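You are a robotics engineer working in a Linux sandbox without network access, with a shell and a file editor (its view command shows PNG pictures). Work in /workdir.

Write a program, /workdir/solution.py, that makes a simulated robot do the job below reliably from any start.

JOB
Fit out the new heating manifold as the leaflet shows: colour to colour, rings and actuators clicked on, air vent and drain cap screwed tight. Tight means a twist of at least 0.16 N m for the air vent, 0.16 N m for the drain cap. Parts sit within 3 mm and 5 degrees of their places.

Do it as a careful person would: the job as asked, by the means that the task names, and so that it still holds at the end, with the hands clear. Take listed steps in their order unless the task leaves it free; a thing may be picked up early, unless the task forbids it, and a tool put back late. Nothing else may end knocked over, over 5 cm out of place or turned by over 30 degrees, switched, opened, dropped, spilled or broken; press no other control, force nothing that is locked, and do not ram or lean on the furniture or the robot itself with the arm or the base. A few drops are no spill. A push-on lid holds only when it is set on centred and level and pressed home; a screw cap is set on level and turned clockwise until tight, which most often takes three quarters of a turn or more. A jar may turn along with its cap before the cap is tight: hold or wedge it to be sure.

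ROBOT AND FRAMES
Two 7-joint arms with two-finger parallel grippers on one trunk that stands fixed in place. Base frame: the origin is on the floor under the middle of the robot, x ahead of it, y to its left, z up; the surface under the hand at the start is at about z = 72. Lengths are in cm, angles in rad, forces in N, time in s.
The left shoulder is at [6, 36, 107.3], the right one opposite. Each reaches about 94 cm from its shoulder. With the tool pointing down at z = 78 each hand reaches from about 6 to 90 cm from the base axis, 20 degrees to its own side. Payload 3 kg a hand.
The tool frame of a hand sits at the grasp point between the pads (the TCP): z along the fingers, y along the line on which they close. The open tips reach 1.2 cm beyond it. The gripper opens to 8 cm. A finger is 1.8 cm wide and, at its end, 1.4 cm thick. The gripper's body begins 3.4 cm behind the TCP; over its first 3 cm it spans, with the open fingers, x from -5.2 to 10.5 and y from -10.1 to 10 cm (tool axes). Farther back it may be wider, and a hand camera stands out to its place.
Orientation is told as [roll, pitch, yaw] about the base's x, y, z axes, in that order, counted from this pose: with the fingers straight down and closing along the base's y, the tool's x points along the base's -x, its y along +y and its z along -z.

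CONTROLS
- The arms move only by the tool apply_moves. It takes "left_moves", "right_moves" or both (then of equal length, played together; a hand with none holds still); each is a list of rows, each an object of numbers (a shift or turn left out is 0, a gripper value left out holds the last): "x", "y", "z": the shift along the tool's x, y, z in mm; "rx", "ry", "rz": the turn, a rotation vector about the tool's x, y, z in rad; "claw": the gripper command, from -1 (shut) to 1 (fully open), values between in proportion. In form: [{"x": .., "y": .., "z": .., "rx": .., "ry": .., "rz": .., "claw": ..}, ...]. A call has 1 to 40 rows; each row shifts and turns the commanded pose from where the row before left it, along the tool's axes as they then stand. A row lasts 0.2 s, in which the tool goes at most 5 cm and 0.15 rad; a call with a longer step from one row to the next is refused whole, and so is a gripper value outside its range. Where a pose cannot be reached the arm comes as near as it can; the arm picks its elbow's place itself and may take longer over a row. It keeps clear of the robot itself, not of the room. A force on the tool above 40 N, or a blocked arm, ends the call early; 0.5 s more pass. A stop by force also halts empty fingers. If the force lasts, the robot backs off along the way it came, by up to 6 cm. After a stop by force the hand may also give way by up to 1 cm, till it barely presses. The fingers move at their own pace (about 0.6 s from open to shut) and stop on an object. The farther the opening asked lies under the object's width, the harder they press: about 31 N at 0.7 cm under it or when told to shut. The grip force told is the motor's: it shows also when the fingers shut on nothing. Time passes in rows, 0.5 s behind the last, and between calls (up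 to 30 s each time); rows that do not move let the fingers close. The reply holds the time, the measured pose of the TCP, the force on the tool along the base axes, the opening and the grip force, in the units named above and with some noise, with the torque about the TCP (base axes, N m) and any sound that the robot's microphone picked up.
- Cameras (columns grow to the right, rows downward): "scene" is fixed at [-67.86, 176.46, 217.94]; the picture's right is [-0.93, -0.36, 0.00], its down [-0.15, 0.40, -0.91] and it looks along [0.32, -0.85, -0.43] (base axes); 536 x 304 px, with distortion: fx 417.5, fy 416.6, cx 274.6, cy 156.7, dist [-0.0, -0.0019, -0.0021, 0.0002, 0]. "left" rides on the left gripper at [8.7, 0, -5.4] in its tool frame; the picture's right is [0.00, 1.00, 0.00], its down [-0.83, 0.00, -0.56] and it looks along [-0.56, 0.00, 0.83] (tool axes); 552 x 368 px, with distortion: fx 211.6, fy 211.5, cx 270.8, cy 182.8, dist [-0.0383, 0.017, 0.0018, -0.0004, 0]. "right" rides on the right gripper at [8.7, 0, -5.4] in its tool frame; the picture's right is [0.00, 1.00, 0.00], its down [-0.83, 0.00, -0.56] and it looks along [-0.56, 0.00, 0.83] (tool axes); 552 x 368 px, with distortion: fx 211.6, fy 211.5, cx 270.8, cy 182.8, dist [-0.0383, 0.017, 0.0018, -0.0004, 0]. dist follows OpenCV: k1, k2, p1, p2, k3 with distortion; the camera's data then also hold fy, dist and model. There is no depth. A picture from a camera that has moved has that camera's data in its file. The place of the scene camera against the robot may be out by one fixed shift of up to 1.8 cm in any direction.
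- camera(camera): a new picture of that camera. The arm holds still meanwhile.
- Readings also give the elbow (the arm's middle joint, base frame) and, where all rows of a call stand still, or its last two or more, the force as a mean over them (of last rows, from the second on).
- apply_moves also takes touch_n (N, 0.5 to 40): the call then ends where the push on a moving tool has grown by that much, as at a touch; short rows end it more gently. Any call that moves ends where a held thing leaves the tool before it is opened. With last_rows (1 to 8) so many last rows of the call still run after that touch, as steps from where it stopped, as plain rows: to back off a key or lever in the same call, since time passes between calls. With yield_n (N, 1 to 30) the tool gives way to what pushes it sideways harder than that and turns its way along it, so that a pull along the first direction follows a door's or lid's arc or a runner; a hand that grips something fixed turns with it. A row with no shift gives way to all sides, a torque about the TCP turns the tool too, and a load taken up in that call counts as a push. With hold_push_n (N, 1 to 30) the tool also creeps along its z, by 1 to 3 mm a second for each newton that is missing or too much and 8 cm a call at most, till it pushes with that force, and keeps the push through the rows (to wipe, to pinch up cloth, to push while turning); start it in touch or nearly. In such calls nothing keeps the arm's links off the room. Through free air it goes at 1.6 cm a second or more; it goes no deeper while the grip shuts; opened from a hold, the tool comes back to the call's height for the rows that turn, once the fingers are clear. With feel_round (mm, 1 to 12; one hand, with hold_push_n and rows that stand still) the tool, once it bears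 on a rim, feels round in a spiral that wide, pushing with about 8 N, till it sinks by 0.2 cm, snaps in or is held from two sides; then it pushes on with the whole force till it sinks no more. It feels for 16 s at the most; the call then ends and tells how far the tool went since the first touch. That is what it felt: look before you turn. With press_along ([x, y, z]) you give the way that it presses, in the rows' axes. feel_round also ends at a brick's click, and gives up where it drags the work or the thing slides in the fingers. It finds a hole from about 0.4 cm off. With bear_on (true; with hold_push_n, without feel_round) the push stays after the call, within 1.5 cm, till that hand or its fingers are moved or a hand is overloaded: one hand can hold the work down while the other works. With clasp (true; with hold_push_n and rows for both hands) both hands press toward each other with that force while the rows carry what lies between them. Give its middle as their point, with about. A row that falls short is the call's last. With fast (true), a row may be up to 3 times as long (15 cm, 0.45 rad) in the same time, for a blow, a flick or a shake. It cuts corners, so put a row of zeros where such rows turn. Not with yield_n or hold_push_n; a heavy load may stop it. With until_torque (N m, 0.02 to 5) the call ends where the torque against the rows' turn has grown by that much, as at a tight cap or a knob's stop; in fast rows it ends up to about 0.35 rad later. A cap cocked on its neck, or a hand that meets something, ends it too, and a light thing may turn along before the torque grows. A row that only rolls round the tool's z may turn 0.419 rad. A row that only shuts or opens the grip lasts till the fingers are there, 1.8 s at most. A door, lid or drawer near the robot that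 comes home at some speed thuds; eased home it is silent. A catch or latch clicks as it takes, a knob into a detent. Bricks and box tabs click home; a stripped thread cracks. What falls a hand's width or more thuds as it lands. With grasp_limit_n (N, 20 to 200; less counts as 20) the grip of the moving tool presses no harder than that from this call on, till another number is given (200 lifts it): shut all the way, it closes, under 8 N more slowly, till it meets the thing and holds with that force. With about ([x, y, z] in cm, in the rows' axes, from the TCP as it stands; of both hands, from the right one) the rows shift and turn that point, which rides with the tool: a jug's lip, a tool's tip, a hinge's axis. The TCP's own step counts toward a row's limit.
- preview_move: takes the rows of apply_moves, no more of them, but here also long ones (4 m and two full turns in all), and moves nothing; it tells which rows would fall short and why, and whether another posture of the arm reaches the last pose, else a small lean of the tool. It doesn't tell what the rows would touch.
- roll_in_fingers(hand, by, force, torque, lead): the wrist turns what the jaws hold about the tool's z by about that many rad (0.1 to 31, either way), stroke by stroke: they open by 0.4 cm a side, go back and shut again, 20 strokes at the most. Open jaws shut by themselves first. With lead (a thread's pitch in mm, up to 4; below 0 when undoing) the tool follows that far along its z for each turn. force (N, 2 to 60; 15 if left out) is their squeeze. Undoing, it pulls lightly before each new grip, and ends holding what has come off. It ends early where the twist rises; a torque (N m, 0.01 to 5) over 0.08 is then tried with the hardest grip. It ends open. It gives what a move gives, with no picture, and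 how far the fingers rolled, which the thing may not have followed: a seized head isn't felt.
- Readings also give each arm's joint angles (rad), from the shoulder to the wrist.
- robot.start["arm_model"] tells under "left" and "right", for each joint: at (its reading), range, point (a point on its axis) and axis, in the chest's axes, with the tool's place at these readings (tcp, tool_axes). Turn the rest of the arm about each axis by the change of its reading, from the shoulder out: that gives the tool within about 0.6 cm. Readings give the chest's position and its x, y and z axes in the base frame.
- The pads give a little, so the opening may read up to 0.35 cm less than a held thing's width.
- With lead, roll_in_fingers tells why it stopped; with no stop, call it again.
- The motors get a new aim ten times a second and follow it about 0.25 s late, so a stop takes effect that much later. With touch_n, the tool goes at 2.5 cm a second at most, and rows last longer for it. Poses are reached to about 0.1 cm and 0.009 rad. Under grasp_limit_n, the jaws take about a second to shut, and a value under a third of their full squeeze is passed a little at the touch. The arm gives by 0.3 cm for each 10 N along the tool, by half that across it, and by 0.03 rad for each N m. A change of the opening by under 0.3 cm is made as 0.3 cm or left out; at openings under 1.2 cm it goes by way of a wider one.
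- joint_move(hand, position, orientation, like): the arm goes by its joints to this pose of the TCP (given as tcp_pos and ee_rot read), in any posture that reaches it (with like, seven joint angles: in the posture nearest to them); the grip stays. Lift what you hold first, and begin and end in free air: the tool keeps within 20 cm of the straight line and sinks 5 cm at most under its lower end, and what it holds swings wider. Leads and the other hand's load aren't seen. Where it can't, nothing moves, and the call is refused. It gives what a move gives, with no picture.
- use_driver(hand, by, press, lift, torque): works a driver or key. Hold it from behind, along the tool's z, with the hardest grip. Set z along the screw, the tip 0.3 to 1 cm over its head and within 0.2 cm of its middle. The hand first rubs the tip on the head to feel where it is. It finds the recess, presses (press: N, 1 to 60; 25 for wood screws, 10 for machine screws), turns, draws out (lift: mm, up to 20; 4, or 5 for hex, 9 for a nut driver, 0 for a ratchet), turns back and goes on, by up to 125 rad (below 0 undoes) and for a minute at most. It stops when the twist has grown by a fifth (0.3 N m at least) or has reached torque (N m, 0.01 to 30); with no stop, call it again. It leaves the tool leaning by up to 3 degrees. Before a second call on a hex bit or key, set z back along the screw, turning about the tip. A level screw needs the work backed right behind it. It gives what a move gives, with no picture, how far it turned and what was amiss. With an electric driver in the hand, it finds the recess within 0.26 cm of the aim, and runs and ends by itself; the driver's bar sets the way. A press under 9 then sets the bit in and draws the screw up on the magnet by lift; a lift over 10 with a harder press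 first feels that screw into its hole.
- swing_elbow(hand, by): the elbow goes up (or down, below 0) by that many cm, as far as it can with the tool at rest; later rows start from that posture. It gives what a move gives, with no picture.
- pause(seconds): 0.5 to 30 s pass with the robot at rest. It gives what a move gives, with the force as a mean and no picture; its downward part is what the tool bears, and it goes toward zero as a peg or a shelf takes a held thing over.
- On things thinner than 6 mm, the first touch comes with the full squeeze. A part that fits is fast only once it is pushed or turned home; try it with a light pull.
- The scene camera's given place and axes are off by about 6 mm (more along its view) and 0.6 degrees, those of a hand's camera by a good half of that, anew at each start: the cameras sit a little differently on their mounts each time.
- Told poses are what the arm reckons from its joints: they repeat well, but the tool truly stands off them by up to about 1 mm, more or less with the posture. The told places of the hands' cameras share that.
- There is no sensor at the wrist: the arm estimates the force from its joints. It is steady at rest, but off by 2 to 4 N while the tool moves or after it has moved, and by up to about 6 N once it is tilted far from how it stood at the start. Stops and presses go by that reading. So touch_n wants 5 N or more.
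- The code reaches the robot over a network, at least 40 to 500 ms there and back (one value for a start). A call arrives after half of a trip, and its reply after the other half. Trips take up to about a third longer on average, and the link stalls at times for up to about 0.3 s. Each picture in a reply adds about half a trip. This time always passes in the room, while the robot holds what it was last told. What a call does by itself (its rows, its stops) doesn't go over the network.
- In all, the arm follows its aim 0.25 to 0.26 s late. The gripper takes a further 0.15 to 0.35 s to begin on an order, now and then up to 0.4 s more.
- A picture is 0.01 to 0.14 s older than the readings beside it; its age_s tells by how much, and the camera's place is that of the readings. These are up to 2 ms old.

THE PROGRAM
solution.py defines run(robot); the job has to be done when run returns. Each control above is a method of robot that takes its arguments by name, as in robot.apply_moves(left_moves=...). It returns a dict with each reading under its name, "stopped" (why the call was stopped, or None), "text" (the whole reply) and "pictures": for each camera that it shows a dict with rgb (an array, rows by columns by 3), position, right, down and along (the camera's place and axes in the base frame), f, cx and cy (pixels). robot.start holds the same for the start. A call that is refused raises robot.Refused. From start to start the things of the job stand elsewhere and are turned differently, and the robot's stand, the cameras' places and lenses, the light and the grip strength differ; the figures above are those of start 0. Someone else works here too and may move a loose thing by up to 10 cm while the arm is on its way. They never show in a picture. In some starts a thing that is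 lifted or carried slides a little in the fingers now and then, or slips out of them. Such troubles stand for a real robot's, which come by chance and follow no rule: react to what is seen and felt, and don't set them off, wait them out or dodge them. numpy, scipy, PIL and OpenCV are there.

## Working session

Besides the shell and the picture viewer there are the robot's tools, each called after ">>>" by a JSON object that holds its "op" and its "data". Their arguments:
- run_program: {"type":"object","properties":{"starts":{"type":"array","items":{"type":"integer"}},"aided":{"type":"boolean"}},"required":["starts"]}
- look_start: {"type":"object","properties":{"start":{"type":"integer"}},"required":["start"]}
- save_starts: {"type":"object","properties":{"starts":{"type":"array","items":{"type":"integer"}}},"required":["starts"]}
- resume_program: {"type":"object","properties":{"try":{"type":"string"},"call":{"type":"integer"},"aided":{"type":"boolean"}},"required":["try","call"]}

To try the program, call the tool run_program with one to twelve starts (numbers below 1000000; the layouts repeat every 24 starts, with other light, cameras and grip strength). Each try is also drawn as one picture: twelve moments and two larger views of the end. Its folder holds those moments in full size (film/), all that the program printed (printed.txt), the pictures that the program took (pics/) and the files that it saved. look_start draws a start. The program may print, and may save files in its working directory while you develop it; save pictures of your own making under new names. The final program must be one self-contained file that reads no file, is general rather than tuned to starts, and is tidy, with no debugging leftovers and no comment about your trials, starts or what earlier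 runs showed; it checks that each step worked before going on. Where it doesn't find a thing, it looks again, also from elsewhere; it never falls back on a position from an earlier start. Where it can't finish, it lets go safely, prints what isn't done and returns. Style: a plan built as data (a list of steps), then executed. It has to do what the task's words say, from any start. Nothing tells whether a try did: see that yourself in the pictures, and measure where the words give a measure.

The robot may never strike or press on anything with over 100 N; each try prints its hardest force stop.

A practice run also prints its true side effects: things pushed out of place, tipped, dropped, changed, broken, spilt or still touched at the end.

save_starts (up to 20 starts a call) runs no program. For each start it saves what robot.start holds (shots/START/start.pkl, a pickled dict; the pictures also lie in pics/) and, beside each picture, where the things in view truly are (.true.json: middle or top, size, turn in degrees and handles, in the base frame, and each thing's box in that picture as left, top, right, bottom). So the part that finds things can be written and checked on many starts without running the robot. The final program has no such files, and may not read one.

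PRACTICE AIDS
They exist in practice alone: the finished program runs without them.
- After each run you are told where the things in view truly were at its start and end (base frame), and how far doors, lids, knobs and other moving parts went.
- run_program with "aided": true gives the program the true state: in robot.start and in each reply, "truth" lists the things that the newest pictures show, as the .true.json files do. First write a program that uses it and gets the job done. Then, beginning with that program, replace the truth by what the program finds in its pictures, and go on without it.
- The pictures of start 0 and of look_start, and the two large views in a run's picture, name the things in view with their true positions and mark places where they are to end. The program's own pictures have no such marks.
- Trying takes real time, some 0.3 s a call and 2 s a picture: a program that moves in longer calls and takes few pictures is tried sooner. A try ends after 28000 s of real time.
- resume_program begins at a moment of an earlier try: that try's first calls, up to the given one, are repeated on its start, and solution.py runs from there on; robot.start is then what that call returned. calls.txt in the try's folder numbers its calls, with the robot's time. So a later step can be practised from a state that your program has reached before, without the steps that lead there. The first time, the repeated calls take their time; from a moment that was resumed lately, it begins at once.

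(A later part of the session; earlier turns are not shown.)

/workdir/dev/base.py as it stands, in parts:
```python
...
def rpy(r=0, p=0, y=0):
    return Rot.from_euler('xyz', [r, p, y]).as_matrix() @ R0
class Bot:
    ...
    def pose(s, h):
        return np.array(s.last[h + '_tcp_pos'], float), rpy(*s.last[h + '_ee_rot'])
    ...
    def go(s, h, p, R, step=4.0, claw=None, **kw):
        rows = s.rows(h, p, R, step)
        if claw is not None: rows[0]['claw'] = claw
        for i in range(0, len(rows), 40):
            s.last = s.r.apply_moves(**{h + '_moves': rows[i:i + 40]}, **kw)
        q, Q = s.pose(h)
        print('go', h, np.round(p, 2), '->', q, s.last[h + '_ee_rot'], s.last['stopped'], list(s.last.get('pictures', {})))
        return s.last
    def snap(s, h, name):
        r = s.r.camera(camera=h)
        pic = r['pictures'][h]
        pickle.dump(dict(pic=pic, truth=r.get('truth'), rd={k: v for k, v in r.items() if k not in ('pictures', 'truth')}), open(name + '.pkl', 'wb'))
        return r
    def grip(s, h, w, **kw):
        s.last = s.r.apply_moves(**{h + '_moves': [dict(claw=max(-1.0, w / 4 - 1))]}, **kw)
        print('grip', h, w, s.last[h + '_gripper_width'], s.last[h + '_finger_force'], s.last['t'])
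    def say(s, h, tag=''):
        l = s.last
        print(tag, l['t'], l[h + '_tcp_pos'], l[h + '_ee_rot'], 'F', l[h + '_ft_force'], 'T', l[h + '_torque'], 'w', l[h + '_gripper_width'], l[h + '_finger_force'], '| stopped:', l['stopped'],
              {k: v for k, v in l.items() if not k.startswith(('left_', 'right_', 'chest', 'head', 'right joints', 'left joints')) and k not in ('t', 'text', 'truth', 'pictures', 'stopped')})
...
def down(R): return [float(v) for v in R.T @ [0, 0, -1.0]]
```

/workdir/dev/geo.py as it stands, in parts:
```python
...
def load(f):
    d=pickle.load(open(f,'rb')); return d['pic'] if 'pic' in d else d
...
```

```bash
cd /workdir; sed -e "s/{'stopped in row[^}]*}//" -e "s/'stopped in row [0-9]* ([a-z]* hand)': .*//" -e "s/the commanded pose.*\(one\|got\) //" runs/007_start1/printed.txt | cut -c1-330 | head -95
```

```text
fine 2 [ 0.07 -0.08 -0.04] [ 0.003 -0.001  0.   ]
grip right 0 2.64 42.1 9.4
gripped 9.4 [67.46, -23.28, 74.86] [0.002, -0.002, 0.3] F [0.2, -1.3, 0.3] T [0.04, 0.14, 0.03] w 2.64 42.1 | stopped: None {}
fine 2 [-0.02  0.01  0.01] [-0.003 -0.004 -0.002]
go [ 74.8 -13.5  79.5] 18.9 [74.78, -13.48, 80.74] [0.005, -0.005, 0.298] F [-1.3, -0.5, 0.2] T [0.14, -0.17, 0.14] w 2.64 42.1 | stopped: stopped in row 11 (right hand): the force on the tool changed by as much as was asked; 
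t: 18.9
left_tcp_pos: [45.03, 44.98, 105.02]
left_ee_rot: [0.002, 0.0, -0.002]
left_ft_force: [0.5, 1.5, 0.3]
left_torque: [-0.01, -0.11, -0.08]
left_gripper_width: 8.01
left_finger_force: 0.0
left_joint angles: [-0.045, -0.433, -0.173, 2.566, -0.087, 1.005, -0.159]
left_elbow: [0.1, 37.19, 139.39]
right_tcp_pos: [74.78, -13.48, 80.74]
right_ee_rot: [0.005, -0.005, 0.298]
right_ft_force: [-1.3, -0.5, 0.2]
right_torque: [0.14, -0.17, 0.14]
right_gripper_width: 2.64
right_finger_force: 42.1
right_joint angles: [0.248, 0.878, 0.086, 1.435, -0.082, 0.827, 0.059]
right_elbow: [34.51, -28.1, 121.21]
right joints allow a turn about the tool's z of: [2.443, -4.014]
chest position: [-0.0, -0.01, 107.3]
chest axes: [[1.0, 0.0, 0.0], [0.0, 1.0, 0.0], [0.0, 0.0, 1.0]]
head pan, tilt: [-0.054, 0.782]
stopped in row 11 (right hand): the force on the tool changed by as much as was asked; the commanded pose now lies on the row's line, as far along as the tool got
push 21.1 [74.9, -13.46, 80.75] [0.005, -0.004, 0.298] F [-2.8, -0.1, 8.6] T [0.09, -0.13, 0.14] w 2.64 41.9 | stopped: None {}
turn 23.6 [74.96, -13.57, 80.74] [0.006, -0.002, -0.822] F [1.6, -2.3, 6.3] T [0.09, -0.02, 0.11] w 2.64 42.3 | stopped: None {}
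grip right 4 3.96 0.2 25.3
go [ 74.94 -13.53  80.74] 27.7 [74.82, -13.53, 80.32] [0.005, 0.004, 0.311] F [0.6, -0.8, 0.6] T [0.22, 0.18, -0.08] w 3.96 0.3 | stopped: None {}
grip right 0 0.0 32.2 29.0
turn 32.5 [74.94, -13.54, 80.02] [0.004, 0.005, -0.821] F [3.7, -1.7, 5.8] T [0.01, -0.18, 0.08] w 0.0 32.2 | stopped: None {}
grip right 4 4.0 0.0 34.2
go [ 74.92 -13.53  80.01] 36.6 [74.77, -13.47, 79.61] [0.0, 0.007, 0.316] F [0.2, -0.9, 1.0] T [0.06, -0.08, 0.08] w 4.0 0.0 | stopped: None {}
grip right 0 1.1 41.9 38.1
turn 39.2 [74.97, -13.88, 79.58] [-0.005, 0.005, 0.175] F [-0.5, -1.7, 1.7] T [0.09, -0.11, 0.18] w 1.12 42.3 | stopped: stopped in row 3 (right hand): the torque grew by the amount asked; 
roll 86.7 [74.64, -13.99, 79.53] [-0.005, 0.005, 0.342] F [-0.3, -0.8, 1.1] T [0.02, -0.13, 0.08] w 1.91 0.1 | stopped: None {'fingers rolled': 6.004, 'strokes': 7}
grip right 4 4.0 0.2 87.7
fine 0 [ 0.   -0.01 -0.03] [ 0.001  0.002 -0.   ]
grip right 0 1.19 42.2 94.8
gripped 94.8 [65.39, -32.81, 77.85] [0.002, -0.299, 0.349] F [-0.2, -1.1, 1.1] T [0.12, -0.07, 0.25] w 1.19 42.2 | stopped: None {}
fine 2 [ 0.01  0.04 -0.04] [-0.002  0.001  0.007]
go [82.8 -7.5 82. ] 104.8 [82.86, -7.47, 83.84] [-0.002, -0.3, 0.358] F [-0.4, 0.4, -0.2] T [-0.01, -0.16, 0.06] w 1.19 42.2 | stopped: stopped in row 9 (right hand): the force on the tool changed by as much as was asked; 
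push 110.8 [82.74, -7.94, 82.28] [0.0, -0.304, 0.349] F [-0.4, -0.4, 0.1] T [0.06, -0.12, 0.23] w 1.19 41.2 | stopped: stopped in row 8 (right hand): it sank and bears again, or is held from two sides; {'the right tool went since the first touch': [-0.07, -0.47, -1.55], 
push 113.0 [82.75, -7.93, 82.27] [-0.002, -0.309, 0.351] F [-10.0, -4.3, 19.1] T [0.01, 0.06, 0.26] w 1.19 42.1 | stopped: None {}
grip right 3 2.99 0.1 114.9
go [82.8 -7.5 88. ] 116.1 [82.83, -7.43, 86.69] [0.007, -0.293, 0.347] F [-0.9, 0.2, 0.7] T [0.17, -0.05, 0.0] w 2.99 0.0 | stopped: None {}
fine 2 [-0.05  0.08 -0.06] [-0.004  0.001  0.002]
grip right 0 1.21 41.6 123.4
gripped 123.4 [76.23, -25.47, 77.94] [-0.003, -0.297, 0.344] F [0.0, 1.3, 0.5] T [-0.1, -0.1, -0.03] w 1.21 41.6 | stopped: None {}
fine 2 [-0.01  0.03  0.04] [-0.003 -0.004 -0.002]
go [82.8  2.5 82. ] 134.3 [82.82, 2.54, 83.83] [-0.005, -0.302, 0.499] F [0.4, -0.2, 0.8] T [0.09, -0.06, 0.19] w 1.19 42.2 | stopped: stopped in row 10 (right hand): the force on the tool changed by as much as was asked; 
push 141.2 [82.71, 2.07, 82.27] [-0.005, -0.3, 0.497] F [-0.8, -0.3, 1.4] T [-0.06, -0.13, 0.14] w 1.19 41.6 | stopped: stopped in row 8 (right hand): it sank and bears again, or is held from two sides; {'the right tool went since the first touch': [-0.1, -0.48, -1.55], 
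push 143.4 [82.89, 2.12, 82.3] [-0.007, -0.311, 0.498] F [-7.7, -3.7, 19.3] T [-0.14, -0.11, 0.09] w 1.19 42.3 | stopped: None {}
grip right 3 2.99 0.1 145.3
go [82.8  2.5 90. ] 146.3 [82.62, 2.41, 88.45] [-0.002, -0.3, 0.496] F [-1.1, -0.6, 0.0] T [0.13, -0.13, 0.03] w 2.99 0.1 | stopped: None {}
go [ 45 -45 105] 151.3 [45.32, -45.04, 105.31] [0.0, 0.007, 0.005] F [0.9, -1.5, 1.2] T [0.21, 0.1, -0.08] w 2.99 0.0 | stopped: None {}
fine 2 [0.02 0.   0.  ] [0.    0.005 0.001]
grip left 0 2.79 42.4 159.5
gripped 159.5 [62.36, 31.19, 74.5] [-0.002, -0.295, -0.405] F [1.1, -0.8, -0.7] T [0.05, 0.2, -0.15] w 2.79 42.4 | stopped: None {}
fine 0 [ 0.01  0.02 -0.02] [-0.005  0.004 -0.   ]
go [82.8  2.5 80. ] 169.0 [82.79, 2.47, 83.79] [0.002, -0.295, -0.401] F [1.9, -0.8, -0.7] T [0.15, 0.2, 0.16] w 2.82 42.3 | stopped: stopped in row 13 (left hand): the force on the tool changed by as much as was asked; 
push 186.9 [82.67, 1.96, 80.63] [-0.009, -0.291, -0.402] F [0.3, -0.2, 0.0] T [0.01, 0.11, 0.09] w 2.82 41.6 | stopped: stopped in row 8 (left hand): it sank and bears again, or is held from two sides; {'the left tool went since the first touch': [-0.15, -0.46, -3.16], 
push 189.2 [82.65, 1.94, 80.49] [-0.005, -0.298, -0.403] F [-9.2, 4.2, 14.1] T [0.14, 0.06, 0.07] w 2.79 42.1 | stopped: None {'heard': 'snap'}
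push 191.4 [82.68, 1.93, 80.48] [-0.007, -0.302, -0.403] F [-17.2, 8.2, 27.4] T [0.14, 0.22, 0.07] w 2.79 42.4 | stopped: None {}
grip left 4.5 4.49 0.2 193.5
go [82.8  2.5 90. ] 194.8 [82.9, 2.55, 88.18] [-0.003, -0.286, -0.396] F [2.3, 0.5, -1.3] T [-0.01, 0.35, 0.12] w 4.49 0.0 | stopped: None {}
fine 2 [-0.04  0.01 -0.07] [ 0.005  0.004 -0.007]
grip left 0 1.96 41.9 202.8
gripped 202.8 [71.26, 26.81, 75.84] [0.005, 0.003, -0.005] F [1.4, 0.4, -0.3] T [0.07, 0.15, 0.14] w 1.96 41.9 | stopped: None {}
fine 2 [-0.03 -0.03  0.11] [ 0.002 -0.007 -0.002]
go [74.8  2.5 79. ] 213.0 [74.8, 2.46, 81.85] [-0.007, -0.005, -0.002] F [0.8, 0.7, 0.4] T [0.14, 0.06, 0.2] w 1.96 41.8 | stopped: stopped in row 9 (left hand): the force on the tool changed by as much as was asked; 
push 218.4 [74.72, 1.97, 81.1] [-0.009, -0.005, 0.0] F [0.8, -0.3, 0.3] T [0.01, 0.05, 0.35] w 1.96 42.2 | stopped: stopped in row 8 (left hand): it sank and bears again, or is held from two sides; {'the left tool went since the first touch': [-0.1, -0.47, -0.76], 
push 220.6 [74.76, 1.93, 80.61] [-0.011, -0.007, -0.002] F [-6.3, 1.8, 19.0] T [0.09, 0.19, 0.22] w 1.96 42.2 | stopped: None {}
grip left 4 4.05 0.0 222.7
go [74.8  2.5 90. ] 223.9 [74.75, 2.56, 88.89] [0.0, 0.002, -0.002] F [2.3, -1.3, -0.8] T [0.18, 0.19, 0.2] w 4.05 0.0 | stopped: None {}
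fine 2 [0.03 0.04 0.04] [-0.002 -0.005 -0.002]
grip left 0 3.48 42.8 233.7
gripped 233.7 [61.91, 18.84, 75.73] [-0.002, -0.003, -0.002] F [0.8, -0.1, 0.5] T [0.24, 0.11, 0.1] w 3.48 42.8 | stopped: None {}
fine 2 [-0.06  0.03 -0.03] [ 0.003 -0.002  0.005]
go [74.8 13.5 79. ] 243.3 [74.81, 13.56, 81.73] [0.004, 0.002, 0.0] F [0.1, 0.3, 0.1] T [0.09, 0.17, 0.12] w 3.48 42.5 | stopped: stopped in row 9 (left hand): the force on the tool changed by as much as was asked; 
push 250.3 [74.85, 12.96, 80.2] [-0.014, -0.005, 0.0] F [0.6, -2.0, 2.6] T [0.36, 0.3, 0.26] w 3.48 41.6 | stopped: stopped in row 8 (left hand): it sank and bears again, or is held from two sides; {'the left tool went since the first touch': [-0.03, -0.57, -1.54], 
push 252.6 [74.88, 12.93, 80.19] [-0.007, -0.01, 0.002] F [-8.0, 1.0, 19.8] T [0.48, 0.43, 0.28] w 3.48 41.9 | stopped: None {}
grip left 5.5 5.48 0.1 254.7
go [74.8 13.5 90. ] 256.0 [74.82, 13.54, 88.98] [-0.005, 0.002, 0.002] F [1.5, -1.1, -0.3] T [0.24, 0.28, 0.04] w 5.48 0.1 | stopped: None {}
fine 2 [ 0.01 -0.05  0.04] [ 0.004  0.002 -0.005]
grip right 0 3.7 42.4 269.0
gripped 269.0 [78.21, -36.64, 77.62] [0.0, -0.004, 1.567] F [-0.2, 0.0, 0.0] T [-0.14, -0.15, 0.06] w 3.7 42.4 | stopped: None {}
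fine 0 [-0.02 -0.03 -0.01] [0.002 0.003 0.001]
go [74.8  2.5 82. ] 280.8 [74.78, 2.41, 83.57] [-0.002, 0.003, 1.57] F [-1.2, -1.5, 1.7] T [-0.02, -0.17, 0.18] w 3.7 41.8 | stopped: stopped in row 18 (right hand): the force on the tool changed by as much as was asked; 
push 285.0 [74.71, 2.25, 82.89] [-0.012, 0.006, 1.569] F [0.1, -1.5, 1.7] T [0.05, -0.18, -0.01] w 3.7 42.3 | stopped: stopped in row 8 (right hand): it sank and bears again, or is held from two sides; {'the right tool went since the first touch': [-0.11, -0.18, -0.68], 
push 287.2 [74.74, 2.28, 82.88] [-0.012, 0.007, 1.569] F [-5.8, -4.6, 14.5] T [-0.1, 0.04, -0.06] w 3.7 42.0 | stopped: None {}
push 289.5 [74.77, 2.35, 82.83] [-0.01, 0.002, 1.568] F [-10.5, -5.7, 27.1] T [-0.08, 0.26, -0.03] w 3.7 42.1 | stopped: None {}
grip right 5.2 5.19 0.1 291.6
```

```bash
cd /workdir; cat > dev/mont.py <<'EOF'
import sys; sys.path.insert(0,'/workdir/dev')
from geo import *
# usage: mont.py dir cols crop(u0,v0,u1,v1 in rotated picture) scale names...
d=sys.argv[1]; cols=int(sys.argv[2]); u0,v0,u1,v1=map(int,sys.argv[3].split(',')); sc=float(sys.argv[4]); ims=[]
for n in sys.argv[5:]:
    rgb=cv2.imread(f'{d}/{n}')[:,:,::-1] if n.endswith('.png') else load(f'{d}/{n}.pkl')['rgb']
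    im=cv2.resize(cv2.rotate(rgb,cv2.ROTATE_180)[v0:v1,u0:u1],None,fx=sc,fy=sc,interpolation=cv2.INTER_CUBIC).copy()
    cv2.putText(im,n.split('/')[-1],(4,16),0,0.55,(255,255,255),2); ims.append(im)
while len(ims)%cols: ims.append(ims[0]*0)
cv2.imwrite('/workdir/tmp/a.png',np.vstack([np.hstack(ims[i:i+cols]) for i in range(0,len(ims),cols)])[:,:,::-1])
EOF
python3 dev/mont.py runs/007_start1 4 176,50,376,250 1.9 cap0 cap1 cap2 fm0 fm1 ring0 ring1 ins0 ins1 th1 act0 act1
```

```text
(no output)
```

View /workdir/tmp/a.png

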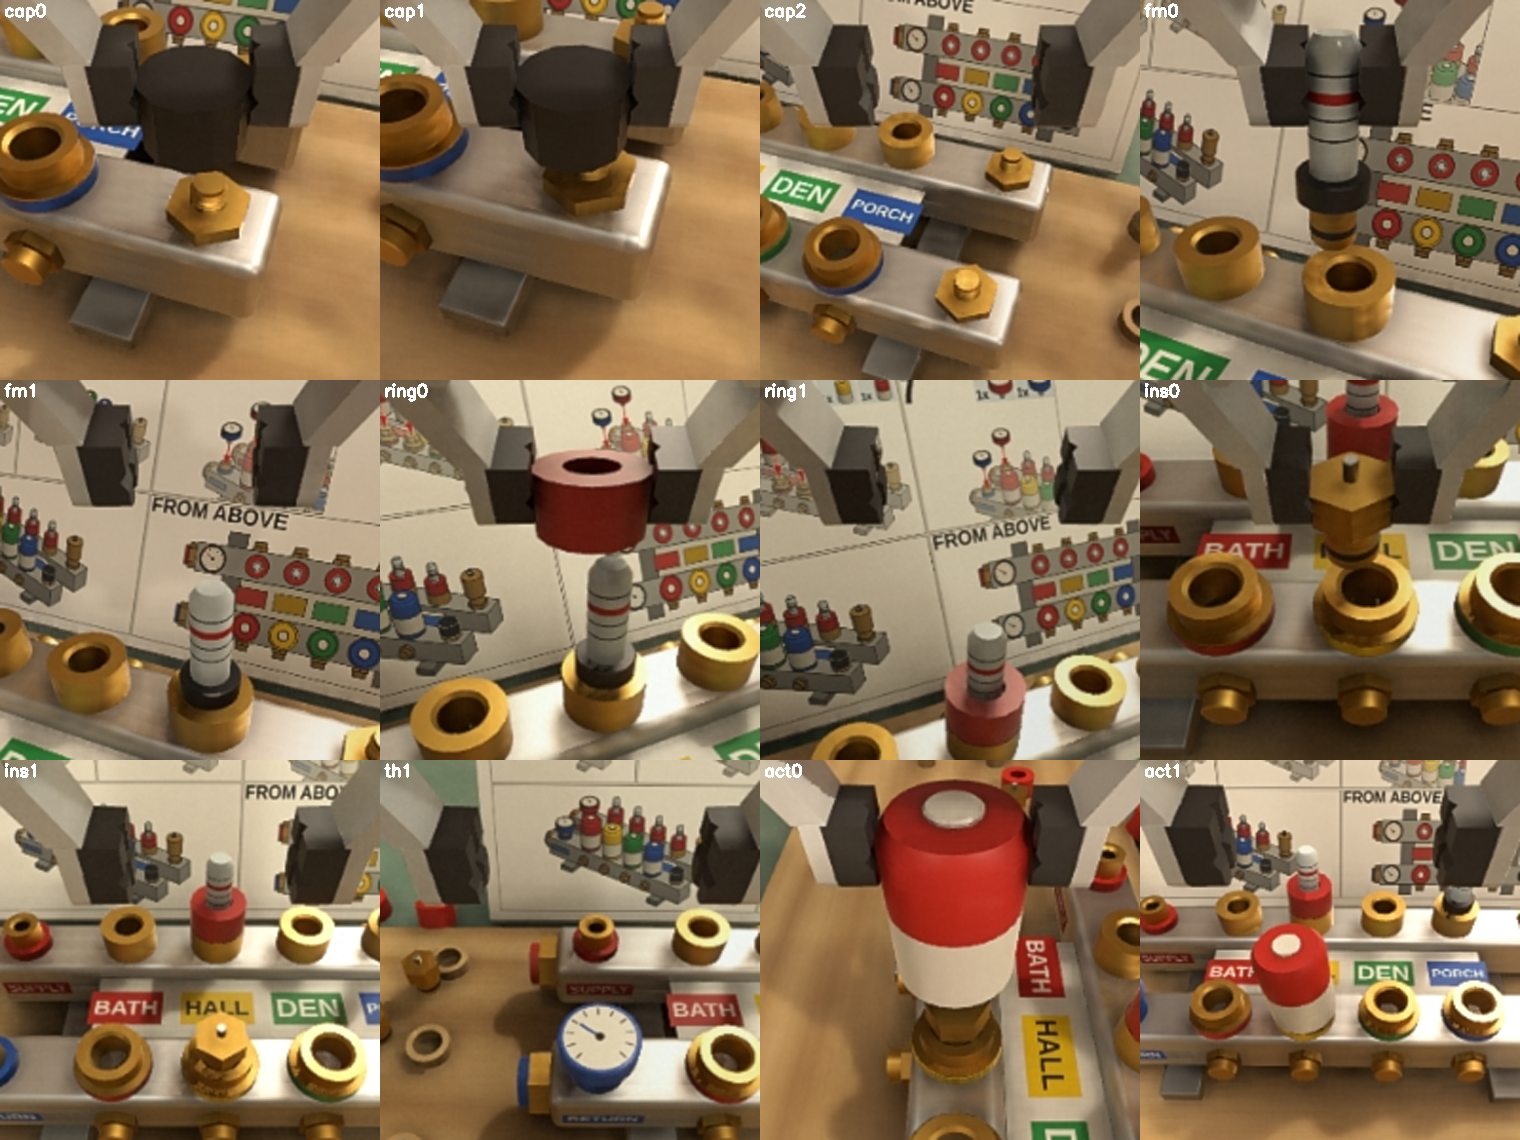

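```bash
cd /workdir; python3 - <<'EOF'
s=open('dev/base.py').read()
s+='''
def _say(s, h, tag=''):
    l = s.last
    ex = {k: v for k, v in l.items() if not k.startswith(('left_', 'right_', 'chest', 'head', 'right joints', 'left joints', 'stopped')) and k not in ('t', 'text', 'truth', 'pictures')}
    st = (l['stopped'] or '').split(';')[0].replace('stopped in ', '').replace(' (right hand)', '').replace(' (left hand)', '')
    print(tag, l['t'], l[h + '_tcp_pos'], l[h + '_ee_rot'], 'F', l[h + '_ft_force'], 'T', l[h + '_torque'], 'w', l[h + '_gripper_width'], st, ex or '')
Bot.say = _say
def _grip(s, h, w, **kw):
    s.last = s.r.apply_moves(**{h + '_moves': [dict(claw=max(-1.0, w / 4 - 1))]}, **kw); s.say(h, 'grip%g' % w)
Bot.grip = _grip
def pick(b,h,p,R,w,**kw):
    b.go(h,[p[0],p[1],90],R,claw=w/4-1)
    b.go(h,[p[0],p[1],p[2]+1.5],R,step=3)
    b.fine(h,p,R)
    b.grip(h,0,**kw)
    b.go(h,[p[0],p[1],92],R,step=3)
def spin(R, a, n):
    v = R.T @ [0, 0, a / n]
    return [dict(rx=float(v[0]), ry=float(v[1]), rz=float(v[2]))] * n
'''
open('dev/base.py','w').write(s)
EOF
cat dev/base.py > solution.py; cat >> solution.py <<'EOF'
def run(robot):
    b = Bot(robot); h='right'
    b.go('left',[45,45,105],rpy(0,0,0))
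    b.go('left',[45,45,105],rpy(0,0,1.5)); b.snap('left','away')
    b.go(h,[72,-27,88],rpy(0,0,-0.6)); r=b.snap(h,'pre')
    for t in r['truth']:
        if t['name'] in ('air vent','drain cap','blue actuator') or t['size'][0]>6 or t['size'][1]>6: print(t)
    R=rpy(0,-0.25,0.35)
    pick(b,h,[78.2,-24.8,77.0],R,4.5)   # foot 4.1 under tcp
    S=np.array([82.8,-9.0,0])
    R=rpy(0,-0.25,1.0)
    b.go(h,S+[0,0,88],R)
    b.fine(h,S+[0,0,83.8],R)
    b.snap(h,'vent0')
    b.go(h,S+[0,0,81],R,step=0.2,touch_n=6,quiet=False)
    b.do(h,[{}]*6,'push',hold_push_n=6,press_along=down(R))
    b.snap(h,'vent1')
    for k in range(8):
        for j in range(3):
            b.do(h,spin(b.pose(h)[1],-0.43,3),'turn',hold_push_n=4,press_along=down(R),until_torque=0.3)
            if b.last['stopped']: break
        st=b.last['stopped']
        b.do(h,[{}]*3,'rest')
        if st: break
        z=b.pose(h)[0][2]
        b.grip(h,4.5)
        b.fine(h,S+[0,0,z],R)
        b.grip(h,0)
    b.snap(h,'vent2')
    b.grip(h,4.5)
    b.go(h,S+[0,0,92],R)
    b.go(h,S+[-4,0,90],rpy(0,-0.25,0.35))
    b.snap(h,'vent3')
    R=rpy(0,0,1.57)
    pick(b,h,[71.4,-24.8,74.9],R,4.0)   # cap foot 2.0 under tcp
    S=np.array([74.8,-9.0,0])
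    R=rpy(0,0,0.6)
    b.go(h,S+[0,0,88],R)
    b.fine(h,S+[0,0,81.6],R)
    b.snap(h,'cap0')
    b.go(h,S+[0,0,79],R,step=0.2,touch_n=6,quiet=False)
    b.do(h,[{}]*6,'push',hold_push_n=6)
    b.snap(h,'cap1')
    for k in range(8):
        for j in range(3):
            b.do(h,spin(b.pose(h)[1],-0.43,3),'turn',until_torque=0.3)
            if b.last['stopped']: break
        st=b.last['stopped']
        b.do(h,[{}]*3,'rest')
        if st: break
        z=b.pose(h)[0][2]
        b.grip(h,4)
        b.fine(h,S+[0,0,z],R)
        b.grip(h,0)
    b.snap(h,'cap2')
    b.grip(h,4)
    b.go(h,S+[0,0,88],R)
    b.snap(h,'cap3')
EOF
```

```text
(no output)
```

>>> {"op": "run_program", "data": {"starts": [2], "aided": true}}

```text
start 2: the program ran to its end; ended at 162 s after 131 calls; force stops 1, the hardest at 40 N; side effects: none; picture: runs/008_start2/film.png
truly, at the start (base frame, cm): valve insert middle [81.1, 26.4, 74.4], turned -136.0 degrees; flow meter middle [87.1, -27.3, 75.7], turned 176.0 degrees; valve insert middle [74.3, 28.9, 74.4], turned -178.0 degrees; flow meter middle [71.4, -18.0, 75.7], turned -90.0 degrees; valve insert middle [87.5, 36.9, 74.4], turned -172.0 degrees; flow meter middle [78.2, -18.0, 75.7], turned -90.0 degrees; valve insert middle [91.9, 35.5, 73.5], turned 86.0 degrees; flow meter middle [83.0, -23.7, 75.7], turned 171.0 degrees; blue thermometer middle [63.6, 13.0, 74.3], turned 141.0 degrees; red thermometer middle [81.0, 43.8, 74.3], turned 147.0 degrees; red actuator middle [78.2, -31.6, 75.5], turned -90.0 degrees; locking ring middle [67.0, 36.0, 73.7], turned -179.0 degrees; yellow actuator middle [62.0, -11.6, 74.8], turned 56.0 degrees; locking ring middle [82.4, 35.9, 73.7], turned -95.0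 degrees; green actuator middle [85.0, -34.7, 74.8], turned -178.0 degrees; locking ring middle [65.5, 31.2, 73.7], turned 128.0 degrees
truly, at the end (base frame, cm): valve insert middle [81.1, 26.4, 74.4], turned -136.0 degrees; flow meter middle [87.1, -27.3, 75.7], turned 176.0 degrees; valve insert middle [74.3, 28.9, 74.4], turned -178.0 degrees; flow meter middle [71.4, -18.0, 75.7], turned -90.0 degrees; valve insert middle [87.5, 36.9, 74.4], turned -171.0 degrees; flow meter middle [78.2, -18.0, 75.7], turned -90.0 degrees; valve insert middle [91.9, 35.5, 73.5], turned 86.0 degrees; flow meter middle [83.0, -23.7, 75.7], turned 171.0 degrees; blue thermometer middle [63.6, 13.0, 74.3], turned 141.0 degrees; red thermometer middle [81.0, 43.8, 74.3], turned 147.0 degrees; red actuator middle [78.2, -31.6, 75.5], turned -90.0 degrees; locking ring middle [67.0, 36.0, 73.7], turned -179.0 degrees; yellow actuator middle [62.4, -11.8, 74.8], turned -28.0 degrees; locking ring middle [82.4, 35.9, 73.7], turned -95.0 degrees; green actuator middle [85.0, -34.3, 74.8], turned 93.0 degrees; locking ring middle [65.5, 31.2, 73.7], turned 128.0 degrees
.79, -8.99, 80.04] [0.004, 0.002, -0.688] F [-0.4, 1.1, 0.8] T [-0.15, -0.22, 0.01] w 0.0  {'stops so far': '1, the hardest at 40 N'}
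grip4 132.0 [74.79, -8.99, 80.04] [0.004, 0.002, -0.688] F [-0.4, 1.1, 0.8] T [-0.15, -0.22, 0.01] w 4.0  {'stops so far': '1, the hardest at 40 N'}
fine 2 [ 0.02  0.04 -0.01] [-0.002 -0.002 -0.003]
grip0 137.2 [74.82, -8.97, 80.03] [-0.003, 0.0, 0.606] F [-0.4, 0.7, 0.3] T [-0.06, -0.04, -0.22] w 0.0  {'stops so far': '1, the hardest at 40 N'}
turn 138.5 [74.81, -8.99, 80.03] [0.0, 0.0, 0.171] F [-1.3, 1.2, 1.2] T [-0.25, -0.18, -0.14] w 0.0  {'stops so far': '1, the hardest at 40 N'}
turn 139.7 [74.85, -9.08, 80.04] [0.002, 0.0, -0.258] F [-2.0, 0.3, -0.6] T [-0.02, -0.42, -0.18] w 0.0  {'stops so far': '1, the hardest at 40 N'}
turn 140.8 [74.85, -8.94, 80.08] [0.004, 0.002, -0.693] F [0.1, 0.9, 0.2] T [-0.15, 0.04, -0.04] w 0.0  {'stops so far': '1, the hardest at 40 N'}
rest 142.0 [74.86, -8.98, 80.08] [0.004, 0.0, -0.688] F [0.1, 0.8, 0.2] T [-0.15, 0.04, -0.05] w 0.0  {'stops so far': '1, the hardest at 40 N'}
grip4 143.2 [74.86, -8.98, 80.08] [0.004, 0.0, -0.688] F [0.1, 0.8, 0.2] T [-0.16, 0.04, -0.05] w 4.0  {'stops so far': '1, the hardest at 40 N'}
fine 2 [-0.03  0.04  0.02] [ 0.003 -0.001  0.006]
grip0 148.6 [74.77, -8.97, 80.1] [0.002, -0.003, 0.606] F [-0.4, 0.1, -0.2] T [-0.04, -0.12, -0.12] w 0.0  {'stops so far': '1, the hardest at 40 N'}
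turn 149.8 [74.73, -8.94, 80.06] [0.005, -0.003, 0.174] F [-0.5, -0.1, -0.4] T [0.03, 0.02, -0.08] w 0.0  {'stops so far': '1, the hardest at 40 N'}
turn 150.9 [74.79, -9.0, 80.06] [0.002, -0.004, -0.26] F [-0.6, 0.9, 0.9] T [-0.09, -0.08, -0.03] w 0.0  {'stops so far': '1, the hardest at 40 N'}
turn 152.1 [74.75, -8.95, 80.06] [0.004, -0.002, -0.686] F [-0.7, 0.2, 0.4] T [0.01, -0.1, -0.04] w 0.0  {'stops so far': '1, the hardest at 40 N'}
rest 153.3 [74.76, -8.98, 80.06] [0.002, -0.002, -0.681] F [-0.7, 0.2, 0.4] T [0.0, -0.11, -0.04] w 0.0  {'stops so far': '1, the hardest at 40 N'}
grip4 154.4 [74.76, -8.98, 80.06] [0.002, -0.002, -0.681] F [-0.8, 0.2, 0.4] T [0.01, -0.11, -0.04] w 4.0  {'stops so far': '1, the hardest at 40 N'}
fine 2 [-0.06 -0.01 -0.01] [-0.002 -0.006 -0.003]
grip0 159.7 [74.75, -9.0, 80.06] [-0.002, 0.005, 0.597] F [-0.7, 0.7, 0.9] T [0.06, -0.12, -0.11] w 0.0  {'stops so far': '1, the hardest at 40 N'}
grip4 161.1 [74.75, -9.0, 80.06] [-0.002, 0.005, 0.597] F [-0.7, 0.6, 1.0] T [0.07, -0.12, -0.11] w 4.0  {'stops so far': '1, the hardest at 40 N'}
```

```bash
cd /workdir; sed -e "s/{'stops so far[^}]*}//" runs/008_start2/printed.txt | cut -c1-230 | head -82; python3 dev/mont.py runs/008_start2 4 176,50,376,250 1.9 vent0 vent1 vent2 vent3 cap0 cap1 cap2 cap3
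```

```text
{'name': 'blue actuator', 'centre': [71.4, -31.6, 75.5], 'size': [3.8, 3.8, 5.2], 'yaw': -90.0, 'tilt': 0, 'foot_top_z': [72.9, 78.1]}
fine 2 [ 0.04 -0.03  0.1 ] [0.004 0.003 0.005]
grip0 13.2 [78.22, -24.8, 77.06] [0.005, -0.249, 0.354] F [-0.6, 1.3, 0.5] T [0.01, -0.03, -0.16] w 2.96  
fine 2 [ 0.04 -0.1   0.  ] [ 0.006  0.004 -0.002]
go [82.8 -9.  81. ] 21.3 [82.77, -8.98, 82.59] [0.005, -0.252, 0.998] F [-1.1, 0.7, 1.4] T [-0.12, -0.16, -0.11] w 2.95 row 8: the force on the tool changed by as much as was asked 
push 23.1 [82.77, -8.98, 82.59] [0.005, -0.253, 0.998] F [-2.3, 0.6, 4.5] T [-0.11, -0.13, -0.1] w 2.95  
turn 24.4 [82.77, -8.98, 82.57] [0.004, -0.253, 0.567] F [-0.8, -0.9, 4.3] T [0.25, 0.0, -0.09] w 2.94  
turn 25.6 [82.77, -8.98, 82.56] [0.003, -0.253, 0.143] F [-0.9, 1.1, 1.5] T [-0.11, -0.04, -0.3] w 2.94  
turn 27.1 [82.77, -8.99, 82.55] [0.004, -0.253, -0.284] F [-0.4, 1.1, 2.7] T [-0.07, -0.11, -0.32] w 2.94  
rest 28.3 [82.78, -8.99, 82.55] [0.004, -0.251, -0.284] F [-0.7, 1.0, 2.0] T [-0.09, -0.11, -0.34] w 2.94  
grip4.5 29.5 [82.77, -9.0, 82.43] [0.0, -0.255, -0.285] F [-1.4, 0.9, 1.6] T [-0.21, -0.09, -0.06] w 4.54  
fine 0 [0.   0.03 0.  ] [-0.004 -0.002 -0.002]
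grip0 33.8 [82.79, -8.97, 82.57] [-0.002, -0.248, 0.997] F [-6.1, -1.4, 0.7] T [0.03, -0.26, -0.1] w 3.02  
turn 34.9 [82.8, -8.98, 82.56] [-0.002, -0.248, 0.571] F [-9.3, -1.8, 6.0] T [0.15, -0.22, -0.11] w 3.02  
turn 36.2 [82.8, -8.99, 82.55] [-0.002, -0.25, 0.141] F [-3.1, 1.7, 3.6] T [-0.26, -0.04, -0.08] w 3.02  
turn 37.4 [82.8, -9.0, 82.54] [-0.002, -0.25, -0.295] F [-1.6, -0.6, 3.3] T [-0.09, 0.02, -0.1] w 3.02  
rest 38.5 [82.8, -9.0, 82.54] [-0.002, -0.25, -0.295] F [-0.7, -0.7, 3.8] T [-0.09, 0.01, -0.13] w 3.02  
grip4.5 39.7 [82.85, -9.01, 82.32] [-0.002, -0.25, -0.295] F [-0.5, 0.8, 1.1] T [-0.1, -0.03, -0.05] w 4.51  
fine 0 [-0.02 -0.01  0.03] [0.007 0.001 0.006]
grip0 44.0 [82.76, -9.02, 82.59] [0.003, -0.255, 1.004] F [-0.6, 0.5, -0.3] T [0.23, -0.13, -0.31] w 2.95  
turn 45.6 [82.75, -9.02, 82.57] [0.005, -0.255, 0.635] F [-1.0, 1.5, 1.2] T [0.07, -0.13, -0.08] w 2.95 row 3: the torque grew by the amount asked 
rest 46.8 [82.75, -9.01, 82.57] [0.005, -0.255, 0.635] F [-1.7, 0.4, 1.2] T [0.07, -0.1, -0.08] w 2.95  
grip4.5 48.0 [82.75, -9.02, 82.57] [0.005, -0.255, 0.635] F [-1.8, 0.0, 1.0] T [0.08, -0.1, -0.09] w 4.45  
fine 2 [-0.01  0.05  0.04] [ 0.002  0.001 -0.001]
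grip0 58.8 [71.39, -24.78, 74.92] [0.0, 0.007, 1.569] F [-1.4, 0.8, -0.4] T [-0.04, -0.21, -0.18] w 2.67  
go [ 71.4 -24.8  92. ] 60.0 [71.4, -24.8, 82.98] [-0.002, -0.002, 1.571] F [-0.5, -0.7, -0.3] T [0.12, -0.03, -0.15] w 0.0 row 3: the held thing left the tool 
fine 2 [-0.02  0.03  0.05] [-0.001  0.004  0.001]
go [74.8 -9.  79. ] 68.0 [74.85, -8.98, 80.05] [0.002, 0.005, 0.601] F [-2.5, 1.1, 0.9] T [-0.24, -0.25, -0.2] w 0.0 row 11: the force on the tool changed by as much as was asked 
push 69.7 [74.86, -8.97, 80.05] [0.002, 0.004, 0.601] F [-5.5, -0.1, 6.6] T [-0.25, -0.24, -0.21] w 0.0  
turn 71.0 [74.83, -8.99, 80.05] [0.002, -0.004, 0.173] F [-2.8, -0.5, 5.5] T [-0.15, -0.15, -0.21] w 0.0  
turn 72.2 [74.82, -9.04, 80.04] [0.002, -0.005, -0.263] F [0.3, -0.1, 3.4] T [-0.22, -0.08, -0.26] w 0.0  
turn 73.3 [74.81, -9.03, 80.04] [0.002, -0.005, -0.693] F [-2.5, -1.2, 4.3] T [-0.17, -0.05, -0.1] w 0.0  
rest 74.5 [74.82, -9.01, 80.04] [0.0, -0.005, -0.693] F [-2.3, -1.0, 3.8] T [-0.17, -0.04, -0.11] w 0.0  
grip4 76.5 [74.8, -9.01, 80.03] [0.002, -0.004, -0.69] F [-1.3, 1.2, -1.2] T [-0.14, -0.07, -0.1] w 4.0  
fine 2 [0.02 0.   0.06] [-0.001  0.002  0.   ]
grip0 81.8 [74.82, -9.0, 80.11] [0.0, 0.002, 0.592] F [-0.7, 0.7, -0.6] T [-0.05, -0.08, -0.02] w 0.0  
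turn 82.9 [74.81, -9.06, 80.06] [0.004, 0.002, 0.16] F [-0.4, 2.2, -0.2] T [-0.3, 0.01, -0.16] w 0.0  
turn 84.1 [74.85, -8.98, 80.09] [0.005, 0.002, -0.267] F [-0.1, 0.6, -0.1] T [-0.18, -0.06, -0.19] w 0.0  
turn 85.2 [74.87, -9.03, 80.11] [0.003, 0.0, -0.695] F [-0.7, 0.8, 1.1] T [-0.02, 0.01, -0.19] w 0.0  
rest 86.4 [74.87, -9.03, 80.05] [0.003, 0.002, -0.695] F [-0.9, 0.5, 1.4] T [-0.01, -0.07, -0.21] w 0.0  
grip4 87.8 [74.87, -9.03, 80.06] [0.003, 0.002, -0.695] F [-0.9, 0.5, 1.3] T [-0.01, -0.07, -0.2] w 4.0  
fine 2 [-0.03 -0.01 -0.05] [-0.002 -0.001 -0.004]
grip0 93.0 [74.77, -9.01, 80.03] [-0.002, 0.0, 0.596] F [-0.7, -0.6, 0.5] T [0.08, -0.03, -0.07] w 0.0  
turn 94.2 [74.79, -8.96, 80.03] [0.001, 0.0, 0.166] F [0.1, 1.0, 0.9] T [-0.08, -0.06, -0.13] w 0.0  
turn 95.4 [74.79, -9.04, 80.03] [0.002, 0.0, -0.266] F [-1.4, 2.2, 0.7] T [-0.18, -0.17, -0.16] w 0.0  
turn 96.5 [74.81, -8.98, 80.04] [0.004, 0.0, -0.696] F [0.0, 0.5, -0.6] T [-0.07, -0.15, -0.17] w 0.0  
rest 97.7 [74.8, -8.97, 80.05] [0.003, 0.0, -0.691] F [-0.1, 0.6, -0.5] T [-0.08, -0.15, -0.16] w 0.0  
grip4 98.9 [74.8, -8.96, 80.05] [0.003, 0.0, -0.691] F [-0.1, 0.6, -0.6] T [-0.08, -0.14, -0.17] w 4.0  
fine 2 [0.   0.02 0.05] [-0.002 -0.004  0.005]
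grip0 104.1 [74.8, -8.98, 80.09] [-0.004, -0.002, 0.605] F [-0.4, 0.9, -1.2] T [-0.06, -0.03, -0.12] w 0.0  
turn 105.4 [74.78, -9.0, 80.06] [-0.001, -0.001, 0.174] F [-0.5, 0.4, -0.4] T [0.01, -0.11, -0.16] w 0.0  
turn 106.5 [74.81, -8.99, 80.07] [-0.005, -0.002, -0.256] F [0.4, 0.5, -0.6] T [-0.04, 0.01, -0.15] w 0.0  
turn 107.7 [74.82, -9.0, 80.11] [-0.002, -0.002, -0.688] F [-0.5, -0.1, 0.5] T [-0.01, 0.03, -0.07] w 0.0  
rest 108.9 [74.83, -9.05, 80.08] [-0.002, -0.002, -0.684] F [-0.5, -0.1, 0.4] T [-0.01, 0.04, -0.08] w 0.0  
grip4 110.0 [74.83, -9.04, 80.08] [-0.002, -0.002, -0.684] F [-0.5, -0.1, 0.5] T [-0.01, 0.04, -0.08] w 4.0  
fine 1 [ 0.   -0.01 -0.02] [ 0.005  0.006 -0.003]
grip0 114.5 [74.8, -9.03, 80.07] [0.007, 0.002, 0.597] F [-1.0, 0.6, -0.7] T [-0.02, -0.09, -0.12] w 0.0  
turn 115.7 [74.81, -8.95, 80.07] [0.002, 0.002, 0.167] F [-0.6, 0.2, 0.2] T [-0.06, 0.06, 0.0] w 0.0  
turn 116.8 [74.8, -9.0, 80.04] [0.007, 0.003, -0.265] F [0.6, 0.1, -0.1] T [-0.04, 0.02, -0.09] w 0.0  
turn 118.0 [74.78, -9.03, 80.01] [0.007, 0.005, -0.693] F [-1.2, 0.0, -0.2] T [-0.01, -0.21, -0.15] w 0.0  
rest 119.2 [74.79, -9.03, 80.02] [0.007, 0.003, -0.689] F [-1.2, -0.2, 0.0] T [0.0, -0.24, -0.15] w 0.0  
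grip4 120.3 [74.79, -9.03, 80.02] [0.007, 0.003, -0.689] F [-1.2, -0.3, 0.0] T [0.01, -0.24, -0.14] w 4.0  
fine 2 [-0.01  0.04 -0.02] [-0.001 -0.001  0.001]
grip0 125.7 [74.8, -9.0, 80.05] [-0.001, 0.002, 0.601] F [-0.8, 0.4, 0.5] T [-0.22, -0.13, -0.15] w 0.0 row 1: the force on the tool passed its limit at 40 N (the readings are from after the stop) 
turn 126.8 [74.78, -9.01, 80.04] [0.0, 0.002, 0.171] F [-0.4, 0.0, 0.3] T [-0.02, -0.15, -0.13] w 0.0  
turn 128.1 [74.78, -8.99, 80.04] [0.002, 0.002, -0.262] F [-0.6, 1.3, 0.8] T [-0.26, -0.02, -0.22] w 0.0  
turn 129.7 [74.79, -8.93, 80.05] [0.003, 0.002, -0.69] F [-0.6, 0.6, 0.6] T [-0.09, -0.19, -0.03] w 0.0  
rest 130.8 [74.79, -8.99, 80.04] [0.004, 0.002, -0.688] F [-0.4, 1.1, 0.8] T [-0.15, -0.22, 0.01] w 0.0  
grip4 132.0 [74.79, -8.99, 80.04] [0.004, 0.002, -0.688] F [-0.4, 1.1, 0.8] T [-0.15, -0.22, 0.01] w 4.0  
fine 2 [ 0.02  0.04 -0.01] [-0.002 -0.002 -0.003]
grip0 137.2 [74.82, -8.97, 80.03] [-0.003, 0.0, 0.606] F [-0.4, 0.7, 0.3] T [-0.06, -0.04, -0.22] w 0.0  
turn 138.5 [74.81, -8.99, 80.03] [0.0, 0.0, 0.171] F [-1.3, 1.2, 1.2] T [-0.25, -0.18, -0.14] w 0.0  
turn 139.7 [74.85, -9.08, 80.04] [0.002, 0.0, -0.258] F [-2.0, 0.3, -0.6] T [-0.02, -0.42, -0.18] w 0.0  
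turn 140.8 [74.85, -8.94, 80.08] [0.004, 0.002, -0.693] F [0.1, 0.9, 0.2] T [-0.15, 0.04, -0.04] w 0.0  
rest 142.0 [74.86, -8.98, 80.08] [0.004, 0.0, -0.688] F [0.1, 0.8, 0.2] T [-0.15, 0.04, -0.05] w 0.0  
grip4 143.2 [74.86, -8.98, 80.08] [0.004, 0.0, -0.688] F [0.1, 0.8, 0.2] T [-0.16, 0.04, -0.05] w 4.0  
fine 2 [-0.03  0.04  0.02] [ 0.003 -0.001  0.006]
grip0 148.6 [74.77, -8.97, 80.1] [0.002, -0.003, 0.606] F [-0.4, 0.1, -0.2] T [-0.04, -0.12, -0.12] w 0.0  
turn 149.8 [74.73, -8.94, 80.06] [0.005, -0.003, 0.174] F [-0.5, -0.1, -0.4] T [0.03, 0.02, -0.08] w 0.0  
turn 150.9 [74.79, -9.0, 80.06] [0.002, -0.004, -0.26] F [-0.6, 0.9, 0.9] T [-0.09, -0.08, -0.03] w 0.0  
turn 152.1 [74.75, -8.95, 80.06] [0.004, -0.002, -0.686] F [-0.7, 0.2, 0.4] T [0.01, -0.1, -0.04] w 0.0  
rest 153.3 [74.76, -8.98, 80.06] [0.002, -0.002, -0.681] F [-0.7, 0.2, 0.4] T [0.0, -0.11, -0.04] w 0.0  
```

View /workdir/tmp/a.png

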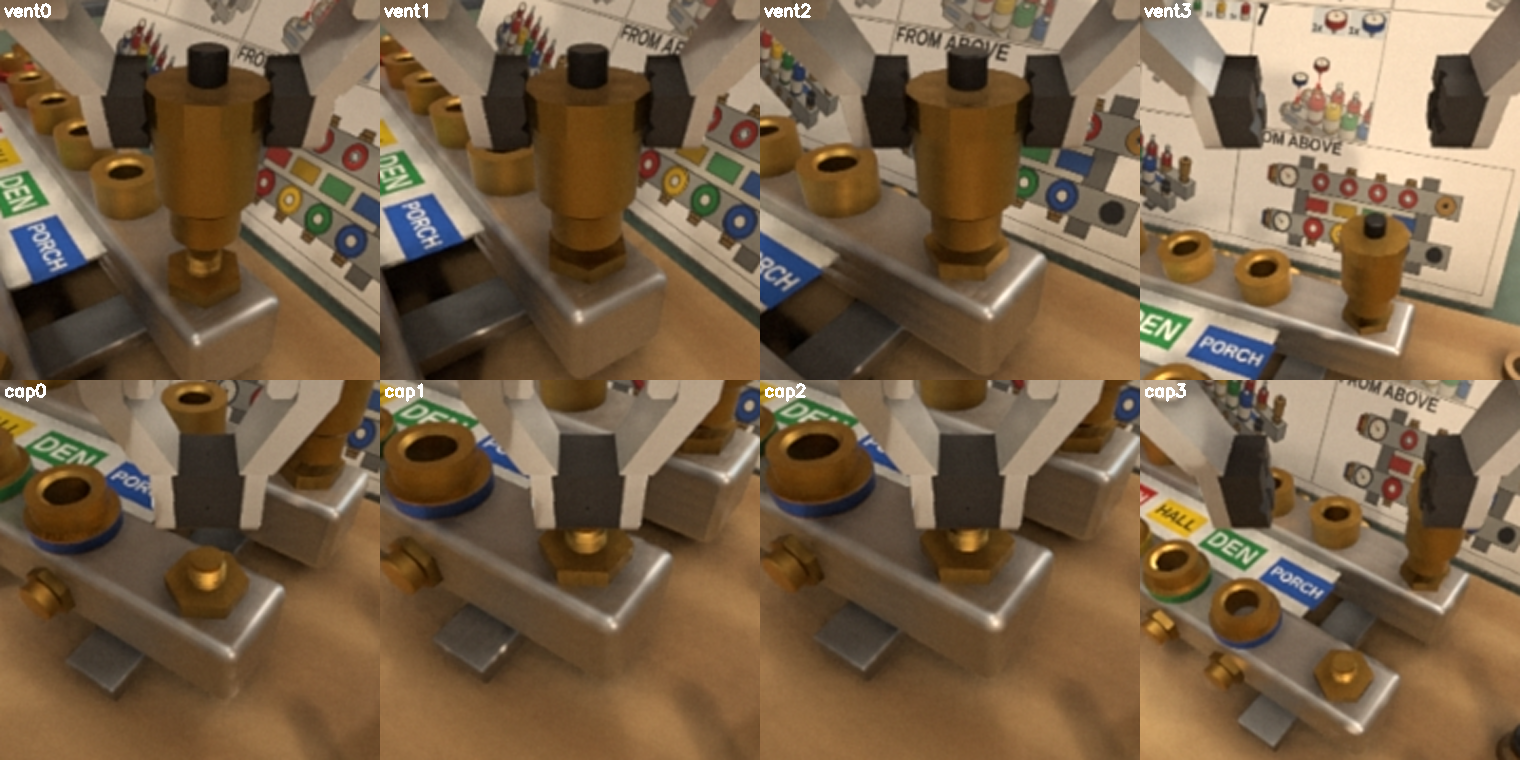

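```bash
cd /workdir; grep -n -B1 -A1 " 46.8 s" runs/008_start2/calls.txt; cat dev/base.py > solution.py; cat >> solution.py <<'EOF'
def run(robot):
    b = Bot(robot); h='right'
    S=np.array([82.8,-9.0,0]); R=rpy(0,-0.25,1.0)
    for k in range(4):
        for j in range(9 if k==0 else 12):
            b.do(h,spin(b.pose(h)[1],-0.1,1)+[{}]*2,'turn')
            if b.last['stopped']: break
        z=b.pose(h)[0][2]
        b.grip(h,4.5)
        b.fine(h,S+[0,0,z],R)
        b.grip(h,0)
EOF
```

```text
35-35 45.6 s apply_moves
36:36 46.8 s apply_moves
37:37 46.8 s camera
38-38 48.0 s apply_moves
```

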